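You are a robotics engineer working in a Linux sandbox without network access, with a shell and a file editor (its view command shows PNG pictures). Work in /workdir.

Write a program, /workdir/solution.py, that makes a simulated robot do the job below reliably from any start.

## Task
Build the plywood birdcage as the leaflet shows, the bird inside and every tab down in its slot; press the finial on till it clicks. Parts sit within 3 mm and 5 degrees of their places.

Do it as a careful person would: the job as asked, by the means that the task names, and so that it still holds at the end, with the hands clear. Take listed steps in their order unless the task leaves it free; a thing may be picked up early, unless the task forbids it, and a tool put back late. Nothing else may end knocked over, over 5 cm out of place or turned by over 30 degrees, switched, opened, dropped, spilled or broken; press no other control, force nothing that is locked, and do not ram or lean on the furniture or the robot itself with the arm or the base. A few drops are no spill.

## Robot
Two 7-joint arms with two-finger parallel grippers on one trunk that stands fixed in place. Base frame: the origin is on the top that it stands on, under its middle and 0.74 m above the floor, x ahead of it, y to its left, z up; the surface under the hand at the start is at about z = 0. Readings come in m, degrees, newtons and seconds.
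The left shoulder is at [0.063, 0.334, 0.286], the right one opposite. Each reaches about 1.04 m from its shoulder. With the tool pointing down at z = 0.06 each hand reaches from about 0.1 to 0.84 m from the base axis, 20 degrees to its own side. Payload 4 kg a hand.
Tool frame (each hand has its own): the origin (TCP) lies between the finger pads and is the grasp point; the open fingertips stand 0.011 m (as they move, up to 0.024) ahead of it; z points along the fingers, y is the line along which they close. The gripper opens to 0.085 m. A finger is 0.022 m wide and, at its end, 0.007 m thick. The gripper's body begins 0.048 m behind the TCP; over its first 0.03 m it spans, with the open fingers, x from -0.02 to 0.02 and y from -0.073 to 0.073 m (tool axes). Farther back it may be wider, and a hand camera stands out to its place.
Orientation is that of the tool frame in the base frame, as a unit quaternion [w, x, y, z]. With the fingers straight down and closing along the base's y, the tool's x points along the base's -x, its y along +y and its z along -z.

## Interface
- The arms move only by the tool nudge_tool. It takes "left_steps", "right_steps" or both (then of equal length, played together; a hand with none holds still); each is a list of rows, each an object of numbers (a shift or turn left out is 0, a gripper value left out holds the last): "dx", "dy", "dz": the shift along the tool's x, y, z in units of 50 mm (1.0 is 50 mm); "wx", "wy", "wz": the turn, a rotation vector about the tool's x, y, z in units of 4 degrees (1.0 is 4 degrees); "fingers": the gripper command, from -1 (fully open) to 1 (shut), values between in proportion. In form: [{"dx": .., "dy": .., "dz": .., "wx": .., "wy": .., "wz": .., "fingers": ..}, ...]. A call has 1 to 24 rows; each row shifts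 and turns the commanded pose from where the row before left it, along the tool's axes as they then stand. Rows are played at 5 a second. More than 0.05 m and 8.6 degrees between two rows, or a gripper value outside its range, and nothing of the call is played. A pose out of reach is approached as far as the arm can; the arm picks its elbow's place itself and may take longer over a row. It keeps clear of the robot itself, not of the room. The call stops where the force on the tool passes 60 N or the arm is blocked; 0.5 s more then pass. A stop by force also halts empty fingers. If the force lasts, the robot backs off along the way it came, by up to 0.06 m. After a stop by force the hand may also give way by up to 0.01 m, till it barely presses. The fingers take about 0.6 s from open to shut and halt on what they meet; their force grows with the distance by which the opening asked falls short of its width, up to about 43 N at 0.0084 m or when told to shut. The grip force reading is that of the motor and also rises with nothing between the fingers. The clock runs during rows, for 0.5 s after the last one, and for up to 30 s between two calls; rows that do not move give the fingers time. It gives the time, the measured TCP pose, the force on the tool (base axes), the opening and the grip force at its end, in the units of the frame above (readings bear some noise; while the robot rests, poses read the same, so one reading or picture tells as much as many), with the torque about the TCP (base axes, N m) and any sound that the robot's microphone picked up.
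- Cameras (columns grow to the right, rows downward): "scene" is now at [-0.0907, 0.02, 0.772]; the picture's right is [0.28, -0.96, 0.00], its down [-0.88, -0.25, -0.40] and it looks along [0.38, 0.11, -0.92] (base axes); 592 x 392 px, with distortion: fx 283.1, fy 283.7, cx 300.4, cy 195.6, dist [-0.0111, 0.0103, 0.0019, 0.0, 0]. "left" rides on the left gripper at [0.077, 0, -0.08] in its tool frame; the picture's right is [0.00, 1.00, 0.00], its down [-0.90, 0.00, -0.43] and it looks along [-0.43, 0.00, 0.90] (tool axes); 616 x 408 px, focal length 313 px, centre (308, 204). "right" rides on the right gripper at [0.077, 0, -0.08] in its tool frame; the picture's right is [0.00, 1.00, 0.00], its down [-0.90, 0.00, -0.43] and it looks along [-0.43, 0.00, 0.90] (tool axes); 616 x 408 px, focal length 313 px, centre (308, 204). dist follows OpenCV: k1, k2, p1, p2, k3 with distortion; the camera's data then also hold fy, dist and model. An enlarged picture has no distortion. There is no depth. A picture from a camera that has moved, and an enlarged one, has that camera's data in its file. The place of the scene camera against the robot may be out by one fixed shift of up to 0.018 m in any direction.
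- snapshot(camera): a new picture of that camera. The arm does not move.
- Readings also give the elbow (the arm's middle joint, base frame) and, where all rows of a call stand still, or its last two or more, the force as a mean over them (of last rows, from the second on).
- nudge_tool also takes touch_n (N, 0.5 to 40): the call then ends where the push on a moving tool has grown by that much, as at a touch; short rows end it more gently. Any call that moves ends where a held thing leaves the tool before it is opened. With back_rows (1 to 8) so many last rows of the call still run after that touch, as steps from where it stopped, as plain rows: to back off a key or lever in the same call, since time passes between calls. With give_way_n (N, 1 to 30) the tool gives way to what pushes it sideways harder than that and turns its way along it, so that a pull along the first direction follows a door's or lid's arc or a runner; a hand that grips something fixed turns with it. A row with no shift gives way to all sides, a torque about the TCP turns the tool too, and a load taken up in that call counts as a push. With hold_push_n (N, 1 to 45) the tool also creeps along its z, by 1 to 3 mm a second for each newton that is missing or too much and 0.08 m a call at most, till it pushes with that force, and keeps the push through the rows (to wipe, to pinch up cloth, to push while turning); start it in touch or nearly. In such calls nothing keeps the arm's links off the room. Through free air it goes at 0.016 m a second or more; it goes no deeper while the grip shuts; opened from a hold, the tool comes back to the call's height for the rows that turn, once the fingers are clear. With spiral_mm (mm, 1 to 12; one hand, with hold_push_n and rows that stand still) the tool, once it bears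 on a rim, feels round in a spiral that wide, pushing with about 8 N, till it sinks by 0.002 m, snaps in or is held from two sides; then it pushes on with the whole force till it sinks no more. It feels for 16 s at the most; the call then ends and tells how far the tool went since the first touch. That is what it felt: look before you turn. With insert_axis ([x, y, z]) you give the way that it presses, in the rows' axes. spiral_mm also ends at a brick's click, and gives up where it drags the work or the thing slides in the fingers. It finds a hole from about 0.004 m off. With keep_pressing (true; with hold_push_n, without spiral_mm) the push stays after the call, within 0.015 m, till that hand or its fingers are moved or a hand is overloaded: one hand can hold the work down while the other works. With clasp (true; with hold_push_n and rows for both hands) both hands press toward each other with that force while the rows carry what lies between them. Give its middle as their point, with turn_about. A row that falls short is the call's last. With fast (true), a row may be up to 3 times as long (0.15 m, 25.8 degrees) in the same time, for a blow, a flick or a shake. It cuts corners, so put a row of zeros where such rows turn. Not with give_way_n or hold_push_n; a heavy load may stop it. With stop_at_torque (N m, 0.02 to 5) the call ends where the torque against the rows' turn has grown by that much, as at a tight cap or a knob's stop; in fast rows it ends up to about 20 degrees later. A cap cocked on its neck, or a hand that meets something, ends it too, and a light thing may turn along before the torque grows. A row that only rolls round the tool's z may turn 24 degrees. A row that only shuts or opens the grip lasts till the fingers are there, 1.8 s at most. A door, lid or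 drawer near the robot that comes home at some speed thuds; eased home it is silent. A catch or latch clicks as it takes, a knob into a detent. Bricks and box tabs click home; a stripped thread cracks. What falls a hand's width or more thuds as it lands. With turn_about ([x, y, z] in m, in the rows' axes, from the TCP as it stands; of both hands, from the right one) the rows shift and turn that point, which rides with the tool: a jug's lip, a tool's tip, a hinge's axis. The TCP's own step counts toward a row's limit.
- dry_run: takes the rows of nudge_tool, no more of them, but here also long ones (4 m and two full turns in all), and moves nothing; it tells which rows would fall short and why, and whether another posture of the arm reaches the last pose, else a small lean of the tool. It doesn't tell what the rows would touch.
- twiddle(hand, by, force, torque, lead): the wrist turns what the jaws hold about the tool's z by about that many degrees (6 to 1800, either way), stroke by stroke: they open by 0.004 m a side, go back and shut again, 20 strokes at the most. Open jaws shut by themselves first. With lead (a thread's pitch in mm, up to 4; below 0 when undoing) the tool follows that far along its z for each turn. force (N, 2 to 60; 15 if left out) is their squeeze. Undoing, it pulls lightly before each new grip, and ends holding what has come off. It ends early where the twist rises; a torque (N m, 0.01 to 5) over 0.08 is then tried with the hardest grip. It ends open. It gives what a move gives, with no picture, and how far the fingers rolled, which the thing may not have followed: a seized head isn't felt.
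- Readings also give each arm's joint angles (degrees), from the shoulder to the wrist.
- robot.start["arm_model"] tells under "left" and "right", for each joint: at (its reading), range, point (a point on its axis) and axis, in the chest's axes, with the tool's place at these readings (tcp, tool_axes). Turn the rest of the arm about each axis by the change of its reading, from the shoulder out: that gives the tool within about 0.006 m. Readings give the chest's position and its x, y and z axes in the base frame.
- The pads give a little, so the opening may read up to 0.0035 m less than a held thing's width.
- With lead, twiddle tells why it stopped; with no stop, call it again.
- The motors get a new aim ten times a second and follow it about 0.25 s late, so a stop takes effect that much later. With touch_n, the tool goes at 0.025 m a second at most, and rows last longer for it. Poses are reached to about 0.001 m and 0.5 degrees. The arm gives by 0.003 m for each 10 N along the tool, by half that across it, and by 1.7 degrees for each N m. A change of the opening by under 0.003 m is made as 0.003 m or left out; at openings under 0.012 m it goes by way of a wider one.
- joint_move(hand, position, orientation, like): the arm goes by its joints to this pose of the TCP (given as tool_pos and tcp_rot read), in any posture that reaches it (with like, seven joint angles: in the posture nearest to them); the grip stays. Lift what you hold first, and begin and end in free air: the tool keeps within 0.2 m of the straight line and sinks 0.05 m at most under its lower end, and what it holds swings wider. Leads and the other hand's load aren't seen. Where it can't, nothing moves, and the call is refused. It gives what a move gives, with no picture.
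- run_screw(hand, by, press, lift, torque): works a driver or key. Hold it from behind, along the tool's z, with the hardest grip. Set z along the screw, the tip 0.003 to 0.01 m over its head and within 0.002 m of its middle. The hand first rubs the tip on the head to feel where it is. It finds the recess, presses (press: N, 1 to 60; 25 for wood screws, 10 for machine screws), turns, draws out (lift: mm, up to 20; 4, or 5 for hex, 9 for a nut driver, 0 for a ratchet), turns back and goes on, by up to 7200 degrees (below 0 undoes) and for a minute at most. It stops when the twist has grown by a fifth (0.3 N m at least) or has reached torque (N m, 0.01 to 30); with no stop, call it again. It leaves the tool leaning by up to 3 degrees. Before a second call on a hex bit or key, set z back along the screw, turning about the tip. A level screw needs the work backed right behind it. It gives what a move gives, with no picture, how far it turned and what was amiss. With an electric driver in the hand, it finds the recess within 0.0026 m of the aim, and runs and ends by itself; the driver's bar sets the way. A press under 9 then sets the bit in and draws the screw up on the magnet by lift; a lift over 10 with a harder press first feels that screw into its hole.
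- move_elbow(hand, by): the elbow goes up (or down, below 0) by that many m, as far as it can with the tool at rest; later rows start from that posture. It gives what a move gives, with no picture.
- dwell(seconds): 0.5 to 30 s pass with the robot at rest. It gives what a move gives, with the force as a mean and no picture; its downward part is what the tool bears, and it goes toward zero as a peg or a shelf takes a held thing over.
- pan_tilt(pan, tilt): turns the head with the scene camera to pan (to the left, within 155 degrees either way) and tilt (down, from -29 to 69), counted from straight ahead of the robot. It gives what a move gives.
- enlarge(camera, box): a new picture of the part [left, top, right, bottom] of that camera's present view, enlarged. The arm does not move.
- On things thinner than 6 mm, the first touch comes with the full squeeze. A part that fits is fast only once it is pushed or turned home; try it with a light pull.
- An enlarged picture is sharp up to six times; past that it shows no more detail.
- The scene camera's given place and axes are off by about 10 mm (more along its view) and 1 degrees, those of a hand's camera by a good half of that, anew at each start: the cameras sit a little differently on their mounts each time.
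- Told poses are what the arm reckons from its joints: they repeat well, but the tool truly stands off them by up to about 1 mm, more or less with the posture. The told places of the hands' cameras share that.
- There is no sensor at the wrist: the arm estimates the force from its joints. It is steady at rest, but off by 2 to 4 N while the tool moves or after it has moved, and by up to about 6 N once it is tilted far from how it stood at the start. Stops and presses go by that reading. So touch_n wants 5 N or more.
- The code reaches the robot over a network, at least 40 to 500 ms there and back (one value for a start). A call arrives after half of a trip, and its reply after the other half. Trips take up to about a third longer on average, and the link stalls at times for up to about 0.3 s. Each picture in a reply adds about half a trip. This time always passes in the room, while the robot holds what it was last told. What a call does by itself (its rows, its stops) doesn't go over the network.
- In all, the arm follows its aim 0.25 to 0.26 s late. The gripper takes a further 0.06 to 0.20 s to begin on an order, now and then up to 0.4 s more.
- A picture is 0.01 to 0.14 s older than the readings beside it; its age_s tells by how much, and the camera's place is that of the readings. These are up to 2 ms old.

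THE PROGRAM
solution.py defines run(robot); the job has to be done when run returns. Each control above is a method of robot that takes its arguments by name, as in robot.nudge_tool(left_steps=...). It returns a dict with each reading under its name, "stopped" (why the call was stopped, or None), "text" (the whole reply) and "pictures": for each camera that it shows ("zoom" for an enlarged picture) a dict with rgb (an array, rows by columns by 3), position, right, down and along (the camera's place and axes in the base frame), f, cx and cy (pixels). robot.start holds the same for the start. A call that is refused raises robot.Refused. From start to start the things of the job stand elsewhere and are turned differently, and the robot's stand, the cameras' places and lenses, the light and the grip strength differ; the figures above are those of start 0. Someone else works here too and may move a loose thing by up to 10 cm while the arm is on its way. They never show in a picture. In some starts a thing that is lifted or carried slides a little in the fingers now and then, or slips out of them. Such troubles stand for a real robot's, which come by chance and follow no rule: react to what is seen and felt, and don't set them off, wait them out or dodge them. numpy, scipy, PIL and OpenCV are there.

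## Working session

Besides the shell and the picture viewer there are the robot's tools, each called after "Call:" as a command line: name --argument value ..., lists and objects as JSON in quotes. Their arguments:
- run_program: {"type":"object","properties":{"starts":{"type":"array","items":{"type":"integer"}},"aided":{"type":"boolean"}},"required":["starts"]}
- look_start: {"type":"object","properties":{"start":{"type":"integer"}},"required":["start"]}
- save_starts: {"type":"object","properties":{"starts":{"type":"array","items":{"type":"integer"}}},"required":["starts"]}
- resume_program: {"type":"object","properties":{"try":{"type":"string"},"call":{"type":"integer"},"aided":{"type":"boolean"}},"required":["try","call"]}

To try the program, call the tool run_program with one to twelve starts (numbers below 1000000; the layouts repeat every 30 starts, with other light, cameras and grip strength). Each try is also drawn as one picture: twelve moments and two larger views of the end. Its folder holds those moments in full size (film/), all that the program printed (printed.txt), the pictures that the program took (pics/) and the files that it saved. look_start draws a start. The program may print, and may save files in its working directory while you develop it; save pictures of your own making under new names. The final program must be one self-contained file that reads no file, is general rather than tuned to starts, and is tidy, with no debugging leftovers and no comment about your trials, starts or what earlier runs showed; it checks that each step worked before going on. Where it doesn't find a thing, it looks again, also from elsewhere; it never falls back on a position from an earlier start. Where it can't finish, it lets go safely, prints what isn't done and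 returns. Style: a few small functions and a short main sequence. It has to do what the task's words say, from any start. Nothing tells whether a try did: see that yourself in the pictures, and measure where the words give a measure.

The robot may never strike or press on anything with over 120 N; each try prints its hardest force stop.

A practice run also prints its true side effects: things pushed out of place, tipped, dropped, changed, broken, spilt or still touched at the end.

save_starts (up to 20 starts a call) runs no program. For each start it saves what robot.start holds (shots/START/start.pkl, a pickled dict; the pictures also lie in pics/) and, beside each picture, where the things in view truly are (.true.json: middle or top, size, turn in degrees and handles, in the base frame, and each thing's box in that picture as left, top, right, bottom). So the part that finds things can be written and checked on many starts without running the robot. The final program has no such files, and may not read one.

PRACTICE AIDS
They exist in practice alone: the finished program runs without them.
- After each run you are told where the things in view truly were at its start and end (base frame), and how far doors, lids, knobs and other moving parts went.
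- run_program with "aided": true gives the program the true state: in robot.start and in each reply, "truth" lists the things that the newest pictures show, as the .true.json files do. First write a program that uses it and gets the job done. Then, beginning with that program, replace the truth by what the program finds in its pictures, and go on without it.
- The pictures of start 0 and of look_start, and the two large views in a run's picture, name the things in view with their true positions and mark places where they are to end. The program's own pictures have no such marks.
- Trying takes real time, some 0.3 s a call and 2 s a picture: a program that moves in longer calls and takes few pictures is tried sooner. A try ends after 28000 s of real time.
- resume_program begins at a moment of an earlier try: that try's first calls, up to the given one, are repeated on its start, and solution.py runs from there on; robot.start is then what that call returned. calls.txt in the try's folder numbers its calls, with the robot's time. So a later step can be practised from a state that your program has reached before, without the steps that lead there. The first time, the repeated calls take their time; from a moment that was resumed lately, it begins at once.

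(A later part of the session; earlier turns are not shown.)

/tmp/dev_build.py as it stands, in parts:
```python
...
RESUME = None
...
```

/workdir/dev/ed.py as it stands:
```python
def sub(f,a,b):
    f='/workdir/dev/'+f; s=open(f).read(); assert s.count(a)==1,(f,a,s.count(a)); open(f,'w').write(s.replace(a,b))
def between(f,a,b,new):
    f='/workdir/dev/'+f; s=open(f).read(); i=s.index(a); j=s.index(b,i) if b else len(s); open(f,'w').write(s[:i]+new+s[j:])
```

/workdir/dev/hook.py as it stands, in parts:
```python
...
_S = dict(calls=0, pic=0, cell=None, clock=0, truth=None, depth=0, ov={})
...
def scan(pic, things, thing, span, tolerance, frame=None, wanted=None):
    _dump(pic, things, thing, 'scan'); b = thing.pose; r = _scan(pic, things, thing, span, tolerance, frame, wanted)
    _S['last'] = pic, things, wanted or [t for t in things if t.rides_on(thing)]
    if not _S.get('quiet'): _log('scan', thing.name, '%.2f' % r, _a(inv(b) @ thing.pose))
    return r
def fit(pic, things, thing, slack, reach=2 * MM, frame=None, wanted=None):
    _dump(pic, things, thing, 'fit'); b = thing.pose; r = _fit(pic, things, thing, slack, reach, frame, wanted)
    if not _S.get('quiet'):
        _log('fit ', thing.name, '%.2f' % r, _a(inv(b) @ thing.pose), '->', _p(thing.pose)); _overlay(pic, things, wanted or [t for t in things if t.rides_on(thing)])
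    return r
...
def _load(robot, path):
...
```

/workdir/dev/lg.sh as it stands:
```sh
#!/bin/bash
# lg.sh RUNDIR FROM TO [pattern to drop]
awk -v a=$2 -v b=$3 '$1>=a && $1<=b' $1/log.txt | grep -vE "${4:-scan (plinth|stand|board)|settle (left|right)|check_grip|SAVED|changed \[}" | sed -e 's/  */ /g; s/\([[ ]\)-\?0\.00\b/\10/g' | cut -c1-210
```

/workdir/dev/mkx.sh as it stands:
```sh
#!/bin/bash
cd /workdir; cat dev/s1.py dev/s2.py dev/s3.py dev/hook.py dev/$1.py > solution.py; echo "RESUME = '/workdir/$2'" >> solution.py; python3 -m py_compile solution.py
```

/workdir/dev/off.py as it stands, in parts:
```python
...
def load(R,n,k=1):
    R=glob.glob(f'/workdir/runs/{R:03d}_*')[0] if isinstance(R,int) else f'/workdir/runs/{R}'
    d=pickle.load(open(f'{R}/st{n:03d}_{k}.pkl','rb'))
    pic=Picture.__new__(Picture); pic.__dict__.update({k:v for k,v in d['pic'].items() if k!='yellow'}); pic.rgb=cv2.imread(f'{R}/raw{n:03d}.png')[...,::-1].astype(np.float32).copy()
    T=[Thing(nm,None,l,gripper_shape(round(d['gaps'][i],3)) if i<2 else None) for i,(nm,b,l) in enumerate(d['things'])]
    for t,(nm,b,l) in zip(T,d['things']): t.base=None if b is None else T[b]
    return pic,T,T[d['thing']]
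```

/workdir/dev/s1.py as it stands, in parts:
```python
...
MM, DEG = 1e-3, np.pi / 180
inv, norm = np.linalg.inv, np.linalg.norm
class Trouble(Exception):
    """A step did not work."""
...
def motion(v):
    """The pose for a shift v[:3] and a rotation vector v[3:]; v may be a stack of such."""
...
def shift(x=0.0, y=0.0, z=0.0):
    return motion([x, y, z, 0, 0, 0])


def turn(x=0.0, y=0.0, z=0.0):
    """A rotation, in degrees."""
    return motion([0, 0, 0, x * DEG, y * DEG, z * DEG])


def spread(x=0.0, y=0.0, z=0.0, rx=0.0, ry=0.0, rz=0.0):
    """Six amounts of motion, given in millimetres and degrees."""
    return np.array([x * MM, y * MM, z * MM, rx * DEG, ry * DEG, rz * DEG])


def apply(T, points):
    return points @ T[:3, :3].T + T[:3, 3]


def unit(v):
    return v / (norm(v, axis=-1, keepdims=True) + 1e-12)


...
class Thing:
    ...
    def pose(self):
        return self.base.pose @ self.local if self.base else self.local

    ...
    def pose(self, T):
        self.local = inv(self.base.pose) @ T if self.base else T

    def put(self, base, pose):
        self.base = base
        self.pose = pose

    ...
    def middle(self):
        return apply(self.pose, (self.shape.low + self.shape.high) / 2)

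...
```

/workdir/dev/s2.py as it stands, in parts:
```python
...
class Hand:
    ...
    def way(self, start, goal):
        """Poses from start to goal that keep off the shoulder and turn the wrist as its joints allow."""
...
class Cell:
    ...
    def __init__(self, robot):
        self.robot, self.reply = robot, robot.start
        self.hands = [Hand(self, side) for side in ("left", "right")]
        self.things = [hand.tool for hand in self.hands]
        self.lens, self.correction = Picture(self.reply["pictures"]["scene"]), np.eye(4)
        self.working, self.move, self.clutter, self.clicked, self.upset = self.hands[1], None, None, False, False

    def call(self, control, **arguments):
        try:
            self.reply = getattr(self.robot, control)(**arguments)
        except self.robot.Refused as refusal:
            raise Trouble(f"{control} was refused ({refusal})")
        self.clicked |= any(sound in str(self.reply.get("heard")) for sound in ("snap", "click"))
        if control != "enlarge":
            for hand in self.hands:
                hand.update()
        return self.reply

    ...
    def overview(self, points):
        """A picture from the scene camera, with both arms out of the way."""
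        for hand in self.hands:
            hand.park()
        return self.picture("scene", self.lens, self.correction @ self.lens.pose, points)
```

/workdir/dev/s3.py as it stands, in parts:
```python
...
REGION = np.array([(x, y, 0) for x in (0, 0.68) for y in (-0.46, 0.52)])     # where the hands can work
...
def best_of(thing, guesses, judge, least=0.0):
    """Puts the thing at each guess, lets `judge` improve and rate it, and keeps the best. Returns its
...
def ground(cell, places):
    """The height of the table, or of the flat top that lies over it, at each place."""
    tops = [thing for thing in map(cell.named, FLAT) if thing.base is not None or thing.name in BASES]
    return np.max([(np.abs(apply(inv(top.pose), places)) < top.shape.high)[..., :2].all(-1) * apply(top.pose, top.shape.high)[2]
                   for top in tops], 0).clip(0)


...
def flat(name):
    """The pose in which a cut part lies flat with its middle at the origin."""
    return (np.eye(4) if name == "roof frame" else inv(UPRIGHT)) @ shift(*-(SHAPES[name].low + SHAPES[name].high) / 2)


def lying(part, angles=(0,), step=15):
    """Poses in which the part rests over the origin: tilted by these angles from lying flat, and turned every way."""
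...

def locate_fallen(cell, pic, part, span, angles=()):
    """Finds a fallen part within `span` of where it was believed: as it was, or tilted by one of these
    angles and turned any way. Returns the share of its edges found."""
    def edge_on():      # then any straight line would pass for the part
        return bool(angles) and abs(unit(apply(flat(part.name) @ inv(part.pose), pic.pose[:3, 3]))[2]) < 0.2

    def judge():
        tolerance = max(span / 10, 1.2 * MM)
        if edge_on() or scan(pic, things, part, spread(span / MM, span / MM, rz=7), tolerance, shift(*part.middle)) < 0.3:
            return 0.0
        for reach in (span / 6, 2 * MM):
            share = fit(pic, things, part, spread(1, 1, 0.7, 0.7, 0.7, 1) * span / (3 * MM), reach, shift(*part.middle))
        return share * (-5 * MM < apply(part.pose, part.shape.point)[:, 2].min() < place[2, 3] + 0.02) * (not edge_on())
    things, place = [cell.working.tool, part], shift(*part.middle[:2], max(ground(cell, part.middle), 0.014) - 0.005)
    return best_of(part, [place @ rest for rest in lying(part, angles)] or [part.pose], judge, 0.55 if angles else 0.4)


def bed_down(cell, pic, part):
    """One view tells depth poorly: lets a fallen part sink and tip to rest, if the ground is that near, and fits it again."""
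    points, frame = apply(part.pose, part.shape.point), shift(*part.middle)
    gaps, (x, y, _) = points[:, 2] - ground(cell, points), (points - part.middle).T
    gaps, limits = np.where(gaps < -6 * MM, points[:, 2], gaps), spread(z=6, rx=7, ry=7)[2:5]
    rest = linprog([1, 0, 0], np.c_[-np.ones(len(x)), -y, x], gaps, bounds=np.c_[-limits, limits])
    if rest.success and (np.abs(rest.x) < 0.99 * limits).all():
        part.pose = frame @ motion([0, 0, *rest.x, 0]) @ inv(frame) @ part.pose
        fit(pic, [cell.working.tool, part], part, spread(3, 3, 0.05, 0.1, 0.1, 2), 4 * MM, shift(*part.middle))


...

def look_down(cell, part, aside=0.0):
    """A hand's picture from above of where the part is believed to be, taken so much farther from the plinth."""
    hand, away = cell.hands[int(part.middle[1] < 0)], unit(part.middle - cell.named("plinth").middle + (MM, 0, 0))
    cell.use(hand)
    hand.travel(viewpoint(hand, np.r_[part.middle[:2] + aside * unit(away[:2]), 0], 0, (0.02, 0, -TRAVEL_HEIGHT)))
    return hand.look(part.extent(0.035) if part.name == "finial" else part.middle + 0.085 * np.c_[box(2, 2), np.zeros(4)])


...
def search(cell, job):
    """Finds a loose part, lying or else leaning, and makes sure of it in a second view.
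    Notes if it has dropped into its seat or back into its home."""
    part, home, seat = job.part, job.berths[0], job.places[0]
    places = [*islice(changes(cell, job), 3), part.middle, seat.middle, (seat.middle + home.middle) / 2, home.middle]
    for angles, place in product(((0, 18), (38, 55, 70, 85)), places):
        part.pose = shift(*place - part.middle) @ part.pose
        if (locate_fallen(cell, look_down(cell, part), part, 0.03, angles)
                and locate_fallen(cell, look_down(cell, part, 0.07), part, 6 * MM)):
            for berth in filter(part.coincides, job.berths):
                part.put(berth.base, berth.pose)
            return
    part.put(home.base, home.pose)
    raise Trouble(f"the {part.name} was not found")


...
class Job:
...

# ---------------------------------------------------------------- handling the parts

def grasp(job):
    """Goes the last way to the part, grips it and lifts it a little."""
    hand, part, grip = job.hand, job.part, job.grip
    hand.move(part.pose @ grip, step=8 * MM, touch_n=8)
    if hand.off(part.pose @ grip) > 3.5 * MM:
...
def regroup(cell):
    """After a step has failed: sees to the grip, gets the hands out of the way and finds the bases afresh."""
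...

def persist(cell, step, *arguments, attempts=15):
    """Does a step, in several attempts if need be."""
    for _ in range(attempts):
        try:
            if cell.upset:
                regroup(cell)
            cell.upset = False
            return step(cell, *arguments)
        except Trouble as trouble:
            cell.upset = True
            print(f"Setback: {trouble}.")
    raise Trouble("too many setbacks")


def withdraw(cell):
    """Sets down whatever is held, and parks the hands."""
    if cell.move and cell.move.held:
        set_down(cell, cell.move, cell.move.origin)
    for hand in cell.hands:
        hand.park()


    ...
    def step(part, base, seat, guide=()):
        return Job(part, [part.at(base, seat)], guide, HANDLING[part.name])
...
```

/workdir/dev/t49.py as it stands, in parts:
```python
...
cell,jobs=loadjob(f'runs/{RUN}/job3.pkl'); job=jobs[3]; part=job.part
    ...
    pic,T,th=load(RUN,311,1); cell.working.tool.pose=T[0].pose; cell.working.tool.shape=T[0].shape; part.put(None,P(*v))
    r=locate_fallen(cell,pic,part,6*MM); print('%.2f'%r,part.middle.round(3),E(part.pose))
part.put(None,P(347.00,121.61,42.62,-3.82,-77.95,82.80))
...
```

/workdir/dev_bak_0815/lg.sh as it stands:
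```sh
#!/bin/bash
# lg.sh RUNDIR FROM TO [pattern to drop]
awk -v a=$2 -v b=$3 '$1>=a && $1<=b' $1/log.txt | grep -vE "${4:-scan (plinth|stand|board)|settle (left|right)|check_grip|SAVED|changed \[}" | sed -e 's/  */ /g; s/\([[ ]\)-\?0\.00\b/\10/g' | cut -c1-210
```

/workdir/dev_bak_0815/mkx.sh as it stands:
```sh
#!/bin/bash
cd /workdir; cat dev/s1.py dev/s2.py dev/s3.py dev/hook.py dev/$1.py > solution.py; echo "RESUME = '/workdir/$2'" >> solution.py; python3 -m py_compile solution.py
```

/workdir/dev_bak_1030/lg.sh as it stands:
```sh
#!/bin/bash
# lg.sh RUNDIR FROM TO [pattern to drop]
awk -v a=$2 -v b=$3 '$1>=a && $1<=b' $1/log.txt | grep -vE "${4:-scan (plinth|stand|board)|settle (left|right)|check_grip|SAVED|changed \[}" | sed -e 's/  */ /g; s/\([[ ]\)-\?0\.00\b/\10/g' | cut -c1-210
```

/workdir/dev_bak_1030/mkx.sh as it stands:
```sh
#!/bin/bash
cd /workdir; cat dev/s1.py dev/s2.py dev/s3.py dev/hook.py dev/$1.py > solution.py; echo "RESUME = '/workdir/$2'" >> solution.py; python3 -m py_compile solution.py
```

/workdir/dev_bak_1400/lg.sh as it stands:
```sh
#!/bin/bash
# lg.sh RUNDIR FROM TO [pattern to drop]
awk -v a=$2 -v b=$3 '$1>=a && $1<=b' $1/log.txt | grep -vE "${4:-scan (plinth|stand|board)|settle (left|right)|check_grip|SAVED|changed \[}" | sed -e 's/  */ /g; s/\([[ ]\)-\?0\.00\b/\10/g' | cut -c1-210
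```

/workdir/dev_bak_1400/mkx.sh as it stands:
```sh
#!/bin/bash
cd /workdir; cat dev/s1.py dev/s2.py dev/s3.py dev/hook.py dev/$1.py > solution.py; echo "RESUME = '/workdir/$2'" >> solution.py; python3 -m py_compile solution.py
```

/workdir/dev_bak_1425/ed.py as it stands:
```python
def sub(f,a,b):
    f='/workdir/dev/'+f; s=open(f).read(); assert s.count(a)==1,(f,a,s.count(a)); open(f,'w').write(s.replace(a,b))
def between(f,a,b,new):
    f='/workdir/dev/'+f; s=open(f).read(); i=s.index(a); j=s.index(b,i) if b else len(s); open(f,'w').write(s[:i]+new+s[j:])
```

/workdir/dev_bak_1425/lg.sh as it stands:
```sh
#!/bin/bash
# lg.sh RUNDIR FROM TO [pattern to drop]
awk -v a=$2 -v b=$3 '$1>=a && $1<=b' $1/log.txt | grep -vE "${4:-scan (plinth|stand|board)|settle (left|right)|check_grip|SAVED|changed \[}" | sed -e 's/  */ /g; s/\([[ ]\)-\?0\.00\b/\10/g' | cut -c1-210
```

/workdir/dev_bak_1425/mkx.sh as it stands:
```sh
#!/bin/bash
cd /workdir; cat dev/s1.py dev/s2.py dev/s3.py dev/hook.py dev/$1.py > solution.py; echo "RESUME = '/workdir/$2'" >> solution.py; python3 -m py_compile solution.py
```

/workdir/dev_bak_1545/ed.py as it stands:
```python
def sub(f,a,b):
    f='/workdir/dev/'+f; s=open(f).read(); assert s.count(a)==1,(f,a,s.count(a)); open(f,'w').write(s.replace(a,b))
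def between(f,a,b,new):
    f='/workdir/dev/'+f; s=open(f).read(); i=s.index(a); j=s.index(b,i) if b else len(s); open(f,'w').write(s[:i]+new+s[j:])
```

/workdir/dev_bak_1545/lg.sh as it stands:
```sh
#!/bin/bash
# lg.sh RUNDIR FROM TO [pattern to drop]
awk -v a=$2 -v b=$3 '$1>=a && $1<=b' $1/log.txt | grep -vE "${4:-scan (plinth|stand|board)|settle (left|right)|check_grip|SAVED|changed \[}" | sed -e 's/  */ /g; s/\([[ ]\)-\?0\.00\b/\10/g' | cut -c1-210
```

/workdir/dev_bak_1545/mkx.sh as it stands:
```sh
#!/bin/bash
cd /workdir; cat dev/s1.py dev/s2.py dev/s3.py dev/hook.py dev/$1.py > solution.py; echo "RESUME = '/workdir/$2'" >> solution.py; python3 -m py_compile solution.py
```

```bash
cd /workdir; cat > /tmp/e3.py <<'EOF'
exec(open('/workdir/dev/ed.py').read())
f='s3.py'
between(f,'def locate_fallen(','def bed_down(','''def bed(cell, part):
    """A frame under a fallen part, at a height between the table and the tops of the bases."""
    return shift(*part.middle[:2], max(ground(cell, part.middle), 0.014) - 0.005)


def wobbled(part):
    """The part's pose, a little higher or lower and tipped every way."""
    return [shift(*part.middle) @ motion(spread(0, 0, *change)) @ shift(*-part.middle) @ part.pose
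            for change in product((0, -10, 10), (0, -8, 8), (0, -8, 8))]


def locate_fallen(cell, pic, part, span, guesses=()):
    """Finds a fallen part within `span` of one of the guesses, or with none, of where it was believed.
    Returns the share of its edges found."""
    def edge_on():      # in a wide search, any straight line would pass for the part
        return span > 10 * MM and abs(unit(apply(flat(part.name) @ inv(part.pose), pic.pose[:3, 3]))[2]) < 0.2

    def judge():
        tolerance = max(span / 10, 1.2 * MM)
        if edge_on() or scan(pic, things, part, spread(span / MM, span / MM, rz=7), tolerance, shift(*part.middle)) < 0.3:
            return 0.0
        for reach in (span / 6, 2 * MM):
            share = fit(pic, things, part, spread(1, 1, 0.7, 0.7, 0.7, 1) * span / (3 * MM), reach, shift(*part.middle))
        return share * (-5 * MM < apply(part.pose, part.shape.point)[:, 2].min() < height + 0.02) * (not edge_on())
    things, height = [cell.working.tool, part], bed(cell, part)[2, 3]
    return best_of(part, guesses or [part.pose], judge, 0.55 if guesses else 0.4)


''')
sub(f,'''def look_down(cell, part, aside=0.0):''','''def look_down(cell, part, wrist=0, aside=0.0):''')
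sub(f,'''aside * unit(away[:2]), 0], 0, (0.02''','''aside * unit(away[:2]), 0], wrist, (0.02''')
sub(f,'''    for angles, place in product(((0, 18), (38, 55, 70, 85)), places):
        part.pose = shift(*place - part.middle) @ part.pose
        if (locate_fallen(cell, look_down(cell, part), part, 0.03, angles)
                and locate_fallen(cell, look_down(cell, part, 0.07), part, 6 * MM)):
''','''    for (angles, wrist), place in product((((0, 18), 0), ((38, 55, 70, 85), 0), ((55, 70, 85), 90)), places):
        part.pose = shift(*place - part.middle) @ part.pose
        rests = [bed(cell, part) @ rest for rest in lying(part, angles)]
        if (locate_fallen(cell, look_down(cell, part, wrist), part, 0.03, rests)
                and locate_fallen(cell, look_down(cell, part, wrist, 0.07), part, 6 * MM, wobbled(part))):
''')
EOF
python3 /tmp/e3.py; sed -i 's/r=locate_fallen(cell,pic,part,6\*MM); print(/t0=time.time(); r=locate_fallen(cell,pic,part,6*MM,wobbled(part)); print(round(time.time()-t0,1),/' dev/t49.py; python3 dev/t49.py | head -6
```

```text
4.0 0.86 [0.339 0.081 0.051] [347.0, 121.6, 42.4, -4.0, -78.0, 82.9]
3.9 0.85 [0.339 0.081 0.051] [347.0, 121.6, 42.5, -3.9, -78.0, 82.9]
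3.7 0.61 [0.336 0.086 0.038] [324.2, 45.8, 35.5, -30.1, 85.6, 43.1]
3.6 0.86 [0.339 0.081 0.051] [347.0, 121.6, 42.7, -3.8, -77.9, 82.8]
3.5 0.58 [0.35  0.091 0.056] [360.0, 131.2, 52.8, 71.4, -78.2, 4.7]
True left 3 [330.5, 40.9, 107.1, 179.2, -18.0, 79.3] [336.6, 355.9, 83.3, 120.8, 41.6, 41.9] [0.37       0.31       0.04341802] 48 6.075767755508423
```

```bash
cd /workdir; cat > dev/x6.py <<'EOF'


def run(robot):
    cell, jobs, first = _load(robot, RESUME)
    _S['calls'] = 209; _S['limit'] = 1500
    job = jobs[3]
    job.before = cell.overview(REGION)
    job.before.rgb = cv2.imread('/workdir/runs/044_start317/ov199.jpg')[..., ::-1].astype(np.float32).copy()
    job.part.put(None, shift(0.3488, 0.1613, 0.18) @ turn(z=-109))
    try:
        persist(cell, put_in, job)
        print('DONE')
    except Trouble as e:
        print('FAILED', e)
    except _Over:
        print('OVER')
EOF
dev/mkx.sh x6 runs/044_start317/job3.pkl; ls runs/044_start317/ov19*; sed -n 205,212p runs/044_start317/calls.txt | cut -c1-150
```

```text
runs/044_start317/ov195.jpg
runs/044_start317/ov199.jpg
205 514.5 s nudge_tool
206 516.8 s nudge_tool
207 518.0 s nudge_tool
208 519.5 s nudge_tool
209 523.2 s nudge_tool
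210 524.1 s nudge_tool
211 525.4 s nudge_tool
212 526.7 s nudge_tool
```

Call:
resume_program --try "044_start317" --call 210 --aided true

```text
start 317: the program ran to its end; ended at 989 s after 138 calls; force stops 0; side effects: none; picture: runs/045_start317/film.png
truly, at the start (base frame, m): cage plinth middle [0.323, -0.008, 0.009], turned 84.0 degrees; cage door middle [0.251, 0.162, 0.06], turned -82.0 degrees; cage side middle [0.311, 0.17, 0.06], turned -82.0 degrees; cage side middle [0.37, 0.178, 0.06], turned -82.0 degrees; cage side middle [0.429, 0.187, 0.06], turned -82.0 degrees; yellow bird middle [0.381, -0.158, 0.04], turned -80.0 degrees; roof frame middle [0.297, -0.199, 0.025], turned -80.0 degrees; slotted arch middle [0.44, -0.174, 0.035], turned -80.0 degrees; spiked arch middle [0.499, -0.163, 0.04], turned -80.0 degrees; yellow finial middle [0.417, -0.312, 0.008], turned -37.0 degrees; parts board middle [0.378, -0.185, 0.011], turned -80.0 degrees; slotted stand middle [0.34, 0.174, 0.009], turned -82.0 degrees; birdcage leaflet middle [0.651, 0.007, 0.133], turned -90.0 degrees; dark arm middle [0.388, -0.368, 0.008], turned 0.0 degrees; pale arm middle [0.388, -0.433, 0.008], turned 0.0 degrees; masking tape middle [0.673, -0.328, 0.013], turned -90.0 degrees
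truly, at the end (base frame, m): cage plinth middle [0.324, -0.009, 0.009], turned 84.0 degrees; cage door middle [0.283, -0.004, 0.06], turned -97.0 degrees; cage side middle [0.319, -0.05, 0.06], turned -6.0 degrees; cage side middle [0.329, 0.033, 0.06], turned 174.0 degrees; cage side middle [0.433, 0.187, 0.06], turned -82.0 degrees; yellow bird middle [0.325, -0.008, 0.044], turned -96.0 degrees; roof frame middle [0.297, -0.199, 0.025], turned -80.0 degrees; slotted arch middle [0.44, -0.174, 0.035], turned -80.0 degrees; spiked arch middle [0.499, -0.163, 0.04], turned -80.0 degrees; yellow finial middle [0.489, 0.031, 0.014], turned -134.0 degrees; slotted stand middle [0.344, 0.175, 0.009], turned -82.0 degrees; ribbon reel middle [0.268, 0.6, 0.008], turned -75.0 degrees; button tin middle [0.383, 0.6, 0.008], turned -110.0 degrees; birdcage leaflet middle [0.651, 0.007, 0.133], turned -90.0 degrees; parts board middle [0.378, -0.185, 0.011], turned -80.0 degrees; pink mailer right inner wall middle [0.294, 0.726, 0.002], turned to 0.0 degrees (shut 90.0, open 0.0)
truly, parts that move: pink mailer right front ear turns from 90 (shut) to 0 (open) degrees: -0 at the start, -0 to -0 on the way, -0 at the end; pink mailer right inner wall turns from 90 (shut) to 0 (open) degrees: 0 at the start, 0 to 0 on the way, 0 at the end
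Setback: a part slipped out of the left hand.
Setback: a part slipped out of the right hand.
DONE
```

```bash
cd /workdir; dev/lg.sh runs/045_start317 0 400 | cut -c1-180 | head -90
```

```text
211 529 search side
212 529 changes [[0.36, 0.08], [0.36, 0.13], [0.31, 0.08], [0.41, 0.09], [0.35, 0.03], [0.4, 0.04]] TRUE side-est [84.20 25.70 -162.00] yaw -82.0 tilt 0
215 535 best side [0 0 0 0] moved 0.0 [360.00 80.00 -27.00 0 0 -109.00]
217 546 best side [0 0 0 0] moved 0.0 [360.00 130.00 -27.00 0 0 -109.00]
219 557 best side [0 0 0 0] moved 0.0 [310.00 80.00 -27.00 0 0 -109.00]
221 568 best side [0 0 0 0] moved 0.0 [348.80 161.30 180.00 0 0 -109.00]
223 579 best side [0 0 0 0] moved 0.0 [327.72 33.76 18.73 0 0 -109.00]
225 591 best side [0 0 0 0] moved 0.0 [348.90 106.24 18.93 0 0 -109.00]
227 602 best side [0 0 0 0] moved 0.0 [370.07 178.72 19.13 0 0 -109.00]
229 614 best side [0.66 0.61 0.60 0.42] moved 87.0 [349.36 118.31 50.42 -10.28 -83.93 86.80]
231 646 best side [0.85 0.85 0.84 0.69] moved 8.1 [347.09 121.14 43.18 -3.75 -77.98 82.78]
231 646 plan job NONE calls 0
231 646 plan raise NONE calls 0
231 646 plan lay0 NONE calls 0
231 646 plan lay1 NONE calls 0
231 646 plan topple side left k3 seat [397.00 310.00 11.24 -40.00 0 90.00] on None calls 0
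231 646 pick side
235 667 best side [0.79] moved 1.4 [347.12 119.80 42.80 -8.06 -78.12 87.10]
235 667 fit side 0.71 [0.36 0.50 -1.65 0.16 0 0.56] -> [346.68 121.53 43.03 -2.41 -77.76 81.85]
236 668 grasp side
239 673 = gap 0.0041 inhand [-0.18 0 0.23 0 -0.24 0] J [50, 33, -10, 99, 20, 63, -150] TRUE side-est [0.19 -0.76 -1.02] yaw -97.0 tilt 78 calls 3
239 673 set_down side side
241 682 carry at [338.20 356.10 290.30 120.99 41.50 42.19] calls 2
242 690 ! nudge_tool stopped in row 10 (left hand): the held thing left the tool; the commanded pose is now the measured one [[0.2, 3.7, -0.2]] []
242 690 TROUBLE a part slipped out of the left hand
242 690 regroup
247 698 best board [0.65 0.65] moved 2.9 [375.78 -185.90 0.34 0.01 -0.01 -80.94]
247 698 best stand [0.88 0.88] moved 7.7 [347.65 172.23 0.18 0 0 -83.25]
247 698 best plinth [0.87 0.87] moved 1.3 [324.24 -8.79 -0.10 0 -0.01 -97.20]
247 698 search side
248 698 changes [[0.34, 0.32], [0.29, 0.33], [0.39, 0.31], [0.37, 0.36], [0.31, 0.28], [0.32, 0.37]] TRUE side-est [-35.00 23.00 -41.42] yaw -105.0 tilt 90
250 706 best side [0.98 0.98 0.98 0.98] moved 22.2 [375.45 322.26 3.26 -89.95 -0.22 75.00]
252 720 best side [0.97 0.97 0.97 0.97] moved 0.2 [375.25 322.24 3.17 -89.95 0.06 75.04]
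252 720 plan job NONE calls 0
252 720 plan raise NONE calls 0
252 720 plan lay0 side left k34 seat [532.00 310.00 2.00 -90.00 0 90.00] on None calls 0
252 720 pick side
256 745 best side [0.97] moved 1.3 [376.17 322.20 2.30 -89.88 0.02 75.08]
256 745 fit side 0.98 [-0.01 0.01 0.27 0.15 0 0.01] -> [375.91 322.26 1.99 -89.85 0.01 75.08]
258 747 grasp side
263 755 = gap 0.078 inhand [-1.89 0 -0.47 0 -0.16 0] J [-12, 40, -23, 116, 23, 49, -12] TRUE side-est [-0.64 0.28 0] yaw -105.0 tilt 90 calls 5
263 755 set_down side side
265 760 carry at [502.60 309.10 222.90 -179.78 19.81 -0.08] calls 2
269 774 let_go TRUE side-est [0 -1.00 0] yaw -90.0 tilt 90 calls 2
269 774 search side
271 777 changes [[0.49, 0.3], [0.44, 0.29], [0.54, 0.3], [0.46, 0.34], [0.48, 0.25], [0.51, 0.35]] TRUE side-est [0 -1.00 0] yaw -90.0 tilt 90
273 782 best side [0.96 0.96 0.96 0.96] moved 15.4 [532.27 310.17 3.39 -90.08 -0.05 90.58]
275 796 best side [0.97 0.97 0.97 0.97] moved 1.1 [532.31 309.33 2.72 -89.68 -0.11 90.56]
275 796 plan job NONE calls 0
275 796 plan raise side right k6 seat [370.05 178.72 19.13 -0.03 0.01 -82.01] on stand calls 0
275 796 pick side
282 828 best side [1.00] moved 1.2 [532.87 310.13 3.40 -89.83 -0.04 90.50]
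282 828 fit side 0.99 [0.08 -0.26 -0.31 -0.15 0.01 -0.05] -> [533.18 310.21 2.26 -90.15 -0.05 90.49]
283 829 grasp side
288 836 ! nudge_tool stopped in row 1 (right hand): the held thing left the tool; the commanded pose is now the measured one [[2.5, -1.1, 1.4]] []
288 836 TROUBLE a part slipped out of the right hand
288 836 TROUBLE a part slipped out of the right hand
288 836 regroup
295 851 best board [0.65 0.65] moved 2.8 [375.80 -185.90 0.34 0.01 -0.01 -80.94]
295 851 best stand [0.88 0.88] moved 7.7 [347.65 172.22 0.19 0 0 -83.24]
295 851 best plinth [0.87 0.87] moved 1.3 [324.23 -8.79 -0.09 0 -0.01 -97.21]
295 851 search side
296 851 changes [[0.49, 0.3], [0.44, 0.29], [0.54, 0.3], [0.46, 0.34], [0.48, 0.25], [0.51, 0.35]] TRUE side-est [0.13 0.24 -1.52] yaw -90.0 tilt 90
298 859 best side [0.95 0.95 0.95 0.95] moved 15.1 [533.51 310.03 3.32 -90.01 0.02 90.39]
300 874 best side [0.97 0.97 0.97 0.97] moved 0.2 [533.71 309.97 3.19 -89.76 -0.38 90.31]
300 874 plan job NONE calls 0
300 874 plan raise side right k2 seat [370.05 178.72 19.13 -0.03 0.01 -82.01] on stand calls 0
300 874 pick side
307 904 best side [0.99] moved 0.5 [533.81 310.41 2.93 -89.93 0.03 90.32]
307 904 fit side 0.98 [0.05 -0.22 -0.32 -0.15 0.01 -0.05] -> [534.13 310.46 2.22 -90.15 -0.06 90.31]
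308 906 grasp side
313 915 = gap 0.078 inhand [1.10 0 -0.21 0 0.02 0] J [73, 70, -5, 51, 58, 60, -105] TRUE side-est [0.41 0.24 0.05] yaw -90.0 tilt 90 calls 5
313 915 insert side
316 925 carry at [354.00 176.20 275.30 -179.97 45.16 -172.16] calls 3
318 932 best stand [0.95] moved 3.3 [343.28 174.77 -0.26 0 0 -82.02]
318 932 scan side 0.62 [0 3.17 -5.38 2.00 0 0]
318 932 fit side 0.80 [0.11 0.56 -0.53 0.18 0.02 -0.02] -> [373.66 178.35 50.48 2.32 -0.07 -81.73]
318 932 fit side 0.80 [0 0 0 0 0 0] -> [373.66 178.34 50.48 2.32 -0.07 -81.73]
318 932 measure_raised inhand [5.16 -0.13 5.05 0 -2.17 0.03] J [84, 42, 6, 99, 64, 44, 57] TRUE side-est [1.03 -0.15 -0.45] yaw 98.0 tilt 2 {'afresh': False} calls 2
320 934 settle (0, 0)[-0.59 -0.24 0.31 -0.28 0.28 -0.15] calls 1
321 937 lower 7 [-0.32 0.16 0.45 -0.14 0.06 -0.23] [1.9, 0.4, 1.4] TRUE side-est [-0.21 -0.24 -0.20] yaw 98.0 tilt 1 calls 1
323 939 let_go TRUE side-est [0.02 0.06 0.26] yaw 98.0 tilt 0 calls 2
323 939 plan job side right k0 seat [327.77 33.76 18.73 0 -0.06 -6.18] on plinth calls 0
323 939 pick side
326 951 best stand [0.86 0.85] moved 0.7 [343.76 175.24 -0.02 0.01 0 -82.11]
328 954 best stand [0.94] moved 1.6 [344.95 175.94 0.86 0.04 0.01 -82.17]
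328 954 best side [0.81] moved 0.4 [374.64 180.43 19.00 0.29 -0.15 -82.18]
330 957 grasp side
333 962 = gap 0.0041 inhand [-0.14 0 0.50 0 0.26 0] J [58, 48, 0, 65, 0, 67, 39] TRUE side-est [-0.08 -0.64 -1.40] yaw 98.0 tilt 0 calls 3
333 962 insert side
```

```bash
cd /workdir; cat > /tmp/e4.py <<'EOF'
exec(open('/workdir/dev/ed.py').read())
f='s3.py'
between(f,'def persist(','def withdraw(','''def persist(cell, step, *arguments, attempts=15):
    """Does a step, in several attempts if need be."""
    end = cell.clock + PATIENCE
    for _ in range(attempts):
        try:
            if cell.upset:
                regroup(cell)
            cell.upset = False
            return step(cell, *arguments)
        except (Trouble, ValueError, cv2.error) as trouble:
            cell.upset = True
            print(f"Setback: {trouble}.")
        if cell.clock > end:
            break
    raise Trouble("too many setbacks")


''')
sub(f,'''# ---------------------------------------------------------------- handling the parts

''','''# ---------------------------------------------------------------- handling the parts

PATIENCE = 1500     # seconds after which a step is not tried again


''')
f='s2.py'
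sub(f,'''        self.robot, self.reply = robot, robot.start
''','''        self.robot, self.reply, self.clock = robot, robot.start, robot.start["clock"]
''')
sub(f,'''        if control != "enlarge":
            for hand in self.hands:
''','''        if control != "enlarge":
            self.clock = self.reply["clock"]
            for hand in self.hands:
''')
EOF
python3 /tmp/e4.py; python3 - <<'EOF'
import pickle
d=pickle.load(open('/workdir/shots/0/start.pkl','rb')); print(list(d.keys()), d['clock'])
EOF
python3 - <<'EOF'
import ast,builtins,re
src=''.join(open(f'/workdir/dev/s{i}.py').read() for i in (1,2,3))
t=ast.parse(src)
names=[n.id for n in ast.walk(t) if isinstance(n,ast.Name) and isinstance(n.ctx,ast.Load)]+[n.attr for n in ast.walk(t) if isinstance(n,ast.Attribute)]
defs=[n.name for n in ast.walk(t) if isinstance(n,(ast.FunctionDef,ast.ClassDef))]+[n.id for n in ast.walk(t) if isinstance(n,ast.Name) and isinstance(n.ctx,ast.Store)]+[a.asname or a.name for n in ast.walk(t) if isinstance(n,(ast.Import,ast.ImportFrom)) for a in n.names]
args=[a.arg for n in ast.walk(t) if isinstance(n,ast.arguments) for a in n.args+n.kwonlyargs+([n.vararg] if n.vararg else [])+([n.kwarg] if n.kwarg else [])]
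print('unused',set(defs)-set(names))
print('undefined',{n.id for n in ast.walk(t) if isinstance(n,ast.Name) and isinstance(n.ctx,ast.Load)}-set(defs)-set(args)-set(dir(builtins)))
print(max(map(len,src.split('\n'))), sum(len(l)>120 for l in src.split('\n')), len(src.split('\n')))
EOF
(FIN=0 python3 dev/t41.py $(seq 0 14) > /tmp/a.txt &); FIN=0 python3 dev/t41.py $(seq 15 29); sleep 3; cat /tmp/a.txt
```

```text
['stopped', 'text', 'clock', 'left_tool_pos', 'left_tcp_rot', 'left_contact_force', 'left_moment', 'left_finger_gap', 'left_finger_force', 'left_joint angles', 'left_elbow', 'right_tool_pos', 'right_tcp_rot', 'right_contact_force', 'right_moment', 'right_finger_gap', 'right_finger_force', 'right_joint angles', 'right_elbow', 'chest position', 'chest axes', 'head pan, tilt', 'pictures', 'arm_model'] 0.0
unused {'run', '_', '__post_init__', '__init__'}
undefined {'trouble', 'refusal'}
133 27 1619
15 l0:0.7 r0:1.0 r0:0.9 r2:1.0 l6:1.0 l0:0.7 l0:1.0 l3:1.0 |  |  23
16 l3:0.8 l6:1.0 r2:1.0 l2:1.0 l2:1.0 l2:0.8 l1:1.0 l2:1.0 |  |  23
17 l0:0.6 r4:1.0 l8:1.0 l6:1.0 l2:1.0 l0:0.7 l0:0.7 r0:0.7 |  |  24
18 l3:1.0 r0:0.7 r0:0.8 r0:0.9 r2:1.0 l0:0.7 l0:0.9 l2:0.9 |  |  22
19 r4:0.8 r2:0.9 r2:1.0 r8:0.9 l7:0.9 l0:0.6 l3:0.9 l0:0.8 |  |  19
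20 l1:0.9 r2:0.9 r0:0.7 r0:0.9 r0:0.9 l0:1.0 l0:0.9 l2:0.7 |  |  21
21 l2:0.8 r1:0.2 r0:0.6 r0:0.8 r0:0.8 l0:0.7 l0:1.0 l2:0.9 |  |  18
22 l3:0.8 l9:0.9 r2:1.0 r2:0.9 l3:0.9 l1:0.6 l1:0.9 l0:0.7 |  |  23
23 r4:0.7 r2:0.9 r2:1.0 r2:0.9 r6:0.8 l1:0.4 l3:1.0 l0:0.7 |  |  22
24 l0:0.7 r4:0.9 r0:0.8 r0:0.9 r0:0.9 l1:0.8 l0:0.8 l2:0.7 |  |  22
25 l2:0.8 r0:0.7 r0:0.6 r0:0.8 r0:0.7 l0:0.6 l0:0.9 l0:0.9 |  |  19
26 r4:0.7 r0:0.8 r2:0.8 r2:0.9 r3:1.0 l0:0.5 l2:1.0 l0:0.8 |  |  22
27 l3:0.8 r0:0.6 r0:0.6 r0:0.7 r0:0.7 l0:0.8 l0:1.0 l2:0.8 |  |  20
28 r4:0.8 r2:0.9 r3:1.0 r8:1.0 l7:1.0 l0:0.6 l0:0.8 l2:0.8 |  |  21
29 l0:0.6 r0:0.7 r0:0.7 r0:0.9 r0:0.9 l0:0.7 l0:0.7 r0:0.5 |  |  19
0 r4:0.8 r3:1.0 r6:1.0 l31:1.0 l18:0.9 l0:0.6 l0:0.9 l0:0.9 |  |  17
1 l0:0.7 r0:0.9 r0:0.7 r2:0.9 r2:1.0 l0:0.8 l4:0.9 r0:0.4 |  |  21
2 r4:0.8 r2:0.9 r2:1.0 r2:0.9 r6:0.9 l0:0.6 l3:1.0 l0:0.8 |  |  21
3 l3:0.8 r9:0.4 r2:0.7 r0:0.8 r0:0.7 l2:0.7 l1:0.9 l0:0.9 |  |  15
4 l3:0.9 r0:0.8 r3:0.9 l8:0.9 l7:1.0 l0:0.8 l0:1.0 l2:0.9 |  |  22
5 l3:0.9 r1:0.8 r0:0.8 r3:1.0 r2:0.9 l1:0.7 l3:1.0 l0:0.9 |  |  19
6 r4:0.8 l33:0.4 r2:0.8 r2:0.9 r3:1.0 l0:0.6 l0:0.7 r0:0.7 |  |  17
7 r4:0.8 r0:0.8 r2:1.0 r2:0.9 l6:0.8 l0:0.6 l0:0.9 l2:0.8 |  |  20
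8 l3:0.8 l33:0.7 r0:0.8 r0:1.0 r0:0.8 l2:0.6 l3:1.0 l1:0.9 |  |  17
9 l3:0.9 r2:0.8 r0:0.6 r0:0.7 r0:0.8 l1:0.7 l1:0.9 l0:0.9 |  |  19
10 l3:0.8 r0:0.6 r2:0.7 r0:0.8 r0:0.7 l1:0.6 l1:0.9 l0:0.8 |  |  22
11 l2:0.8 r0:0.8 r0:0.7 r0:0.9 r0:0.8 l0:0.7 l0:1.0 l2:1.0 |  |  22
12 r4:0.8 r2:0.9 r0:0.6 r2:0.9 r2:0.9 l0:0.6 l0:0.7 r0:0.6 |  |  20
13 r0:0.7 l40:0.3 r6:0.9 r6:0.7 l0:0.5 l0:0.4 l2:1.0 l0:0.8 |  |  18
14 l2:0.7 r0:0.8 r0:0.7 r0:0.9 r3:1.0 l0:0.7 l0:1.0 l2:1.0 |  |  21
```

```bash
cd /workdir; cat dev/s1.py dev/s2.py dev/s3.py > solution.py; python3 -m py_compile solution.py && python3 -c "import solution"; rm -rf dev_bak_1720; cp -r dev dev_bak_1720; cp solution.py dev_bak_1720/final_v1.py
```

```text
(no output)
```

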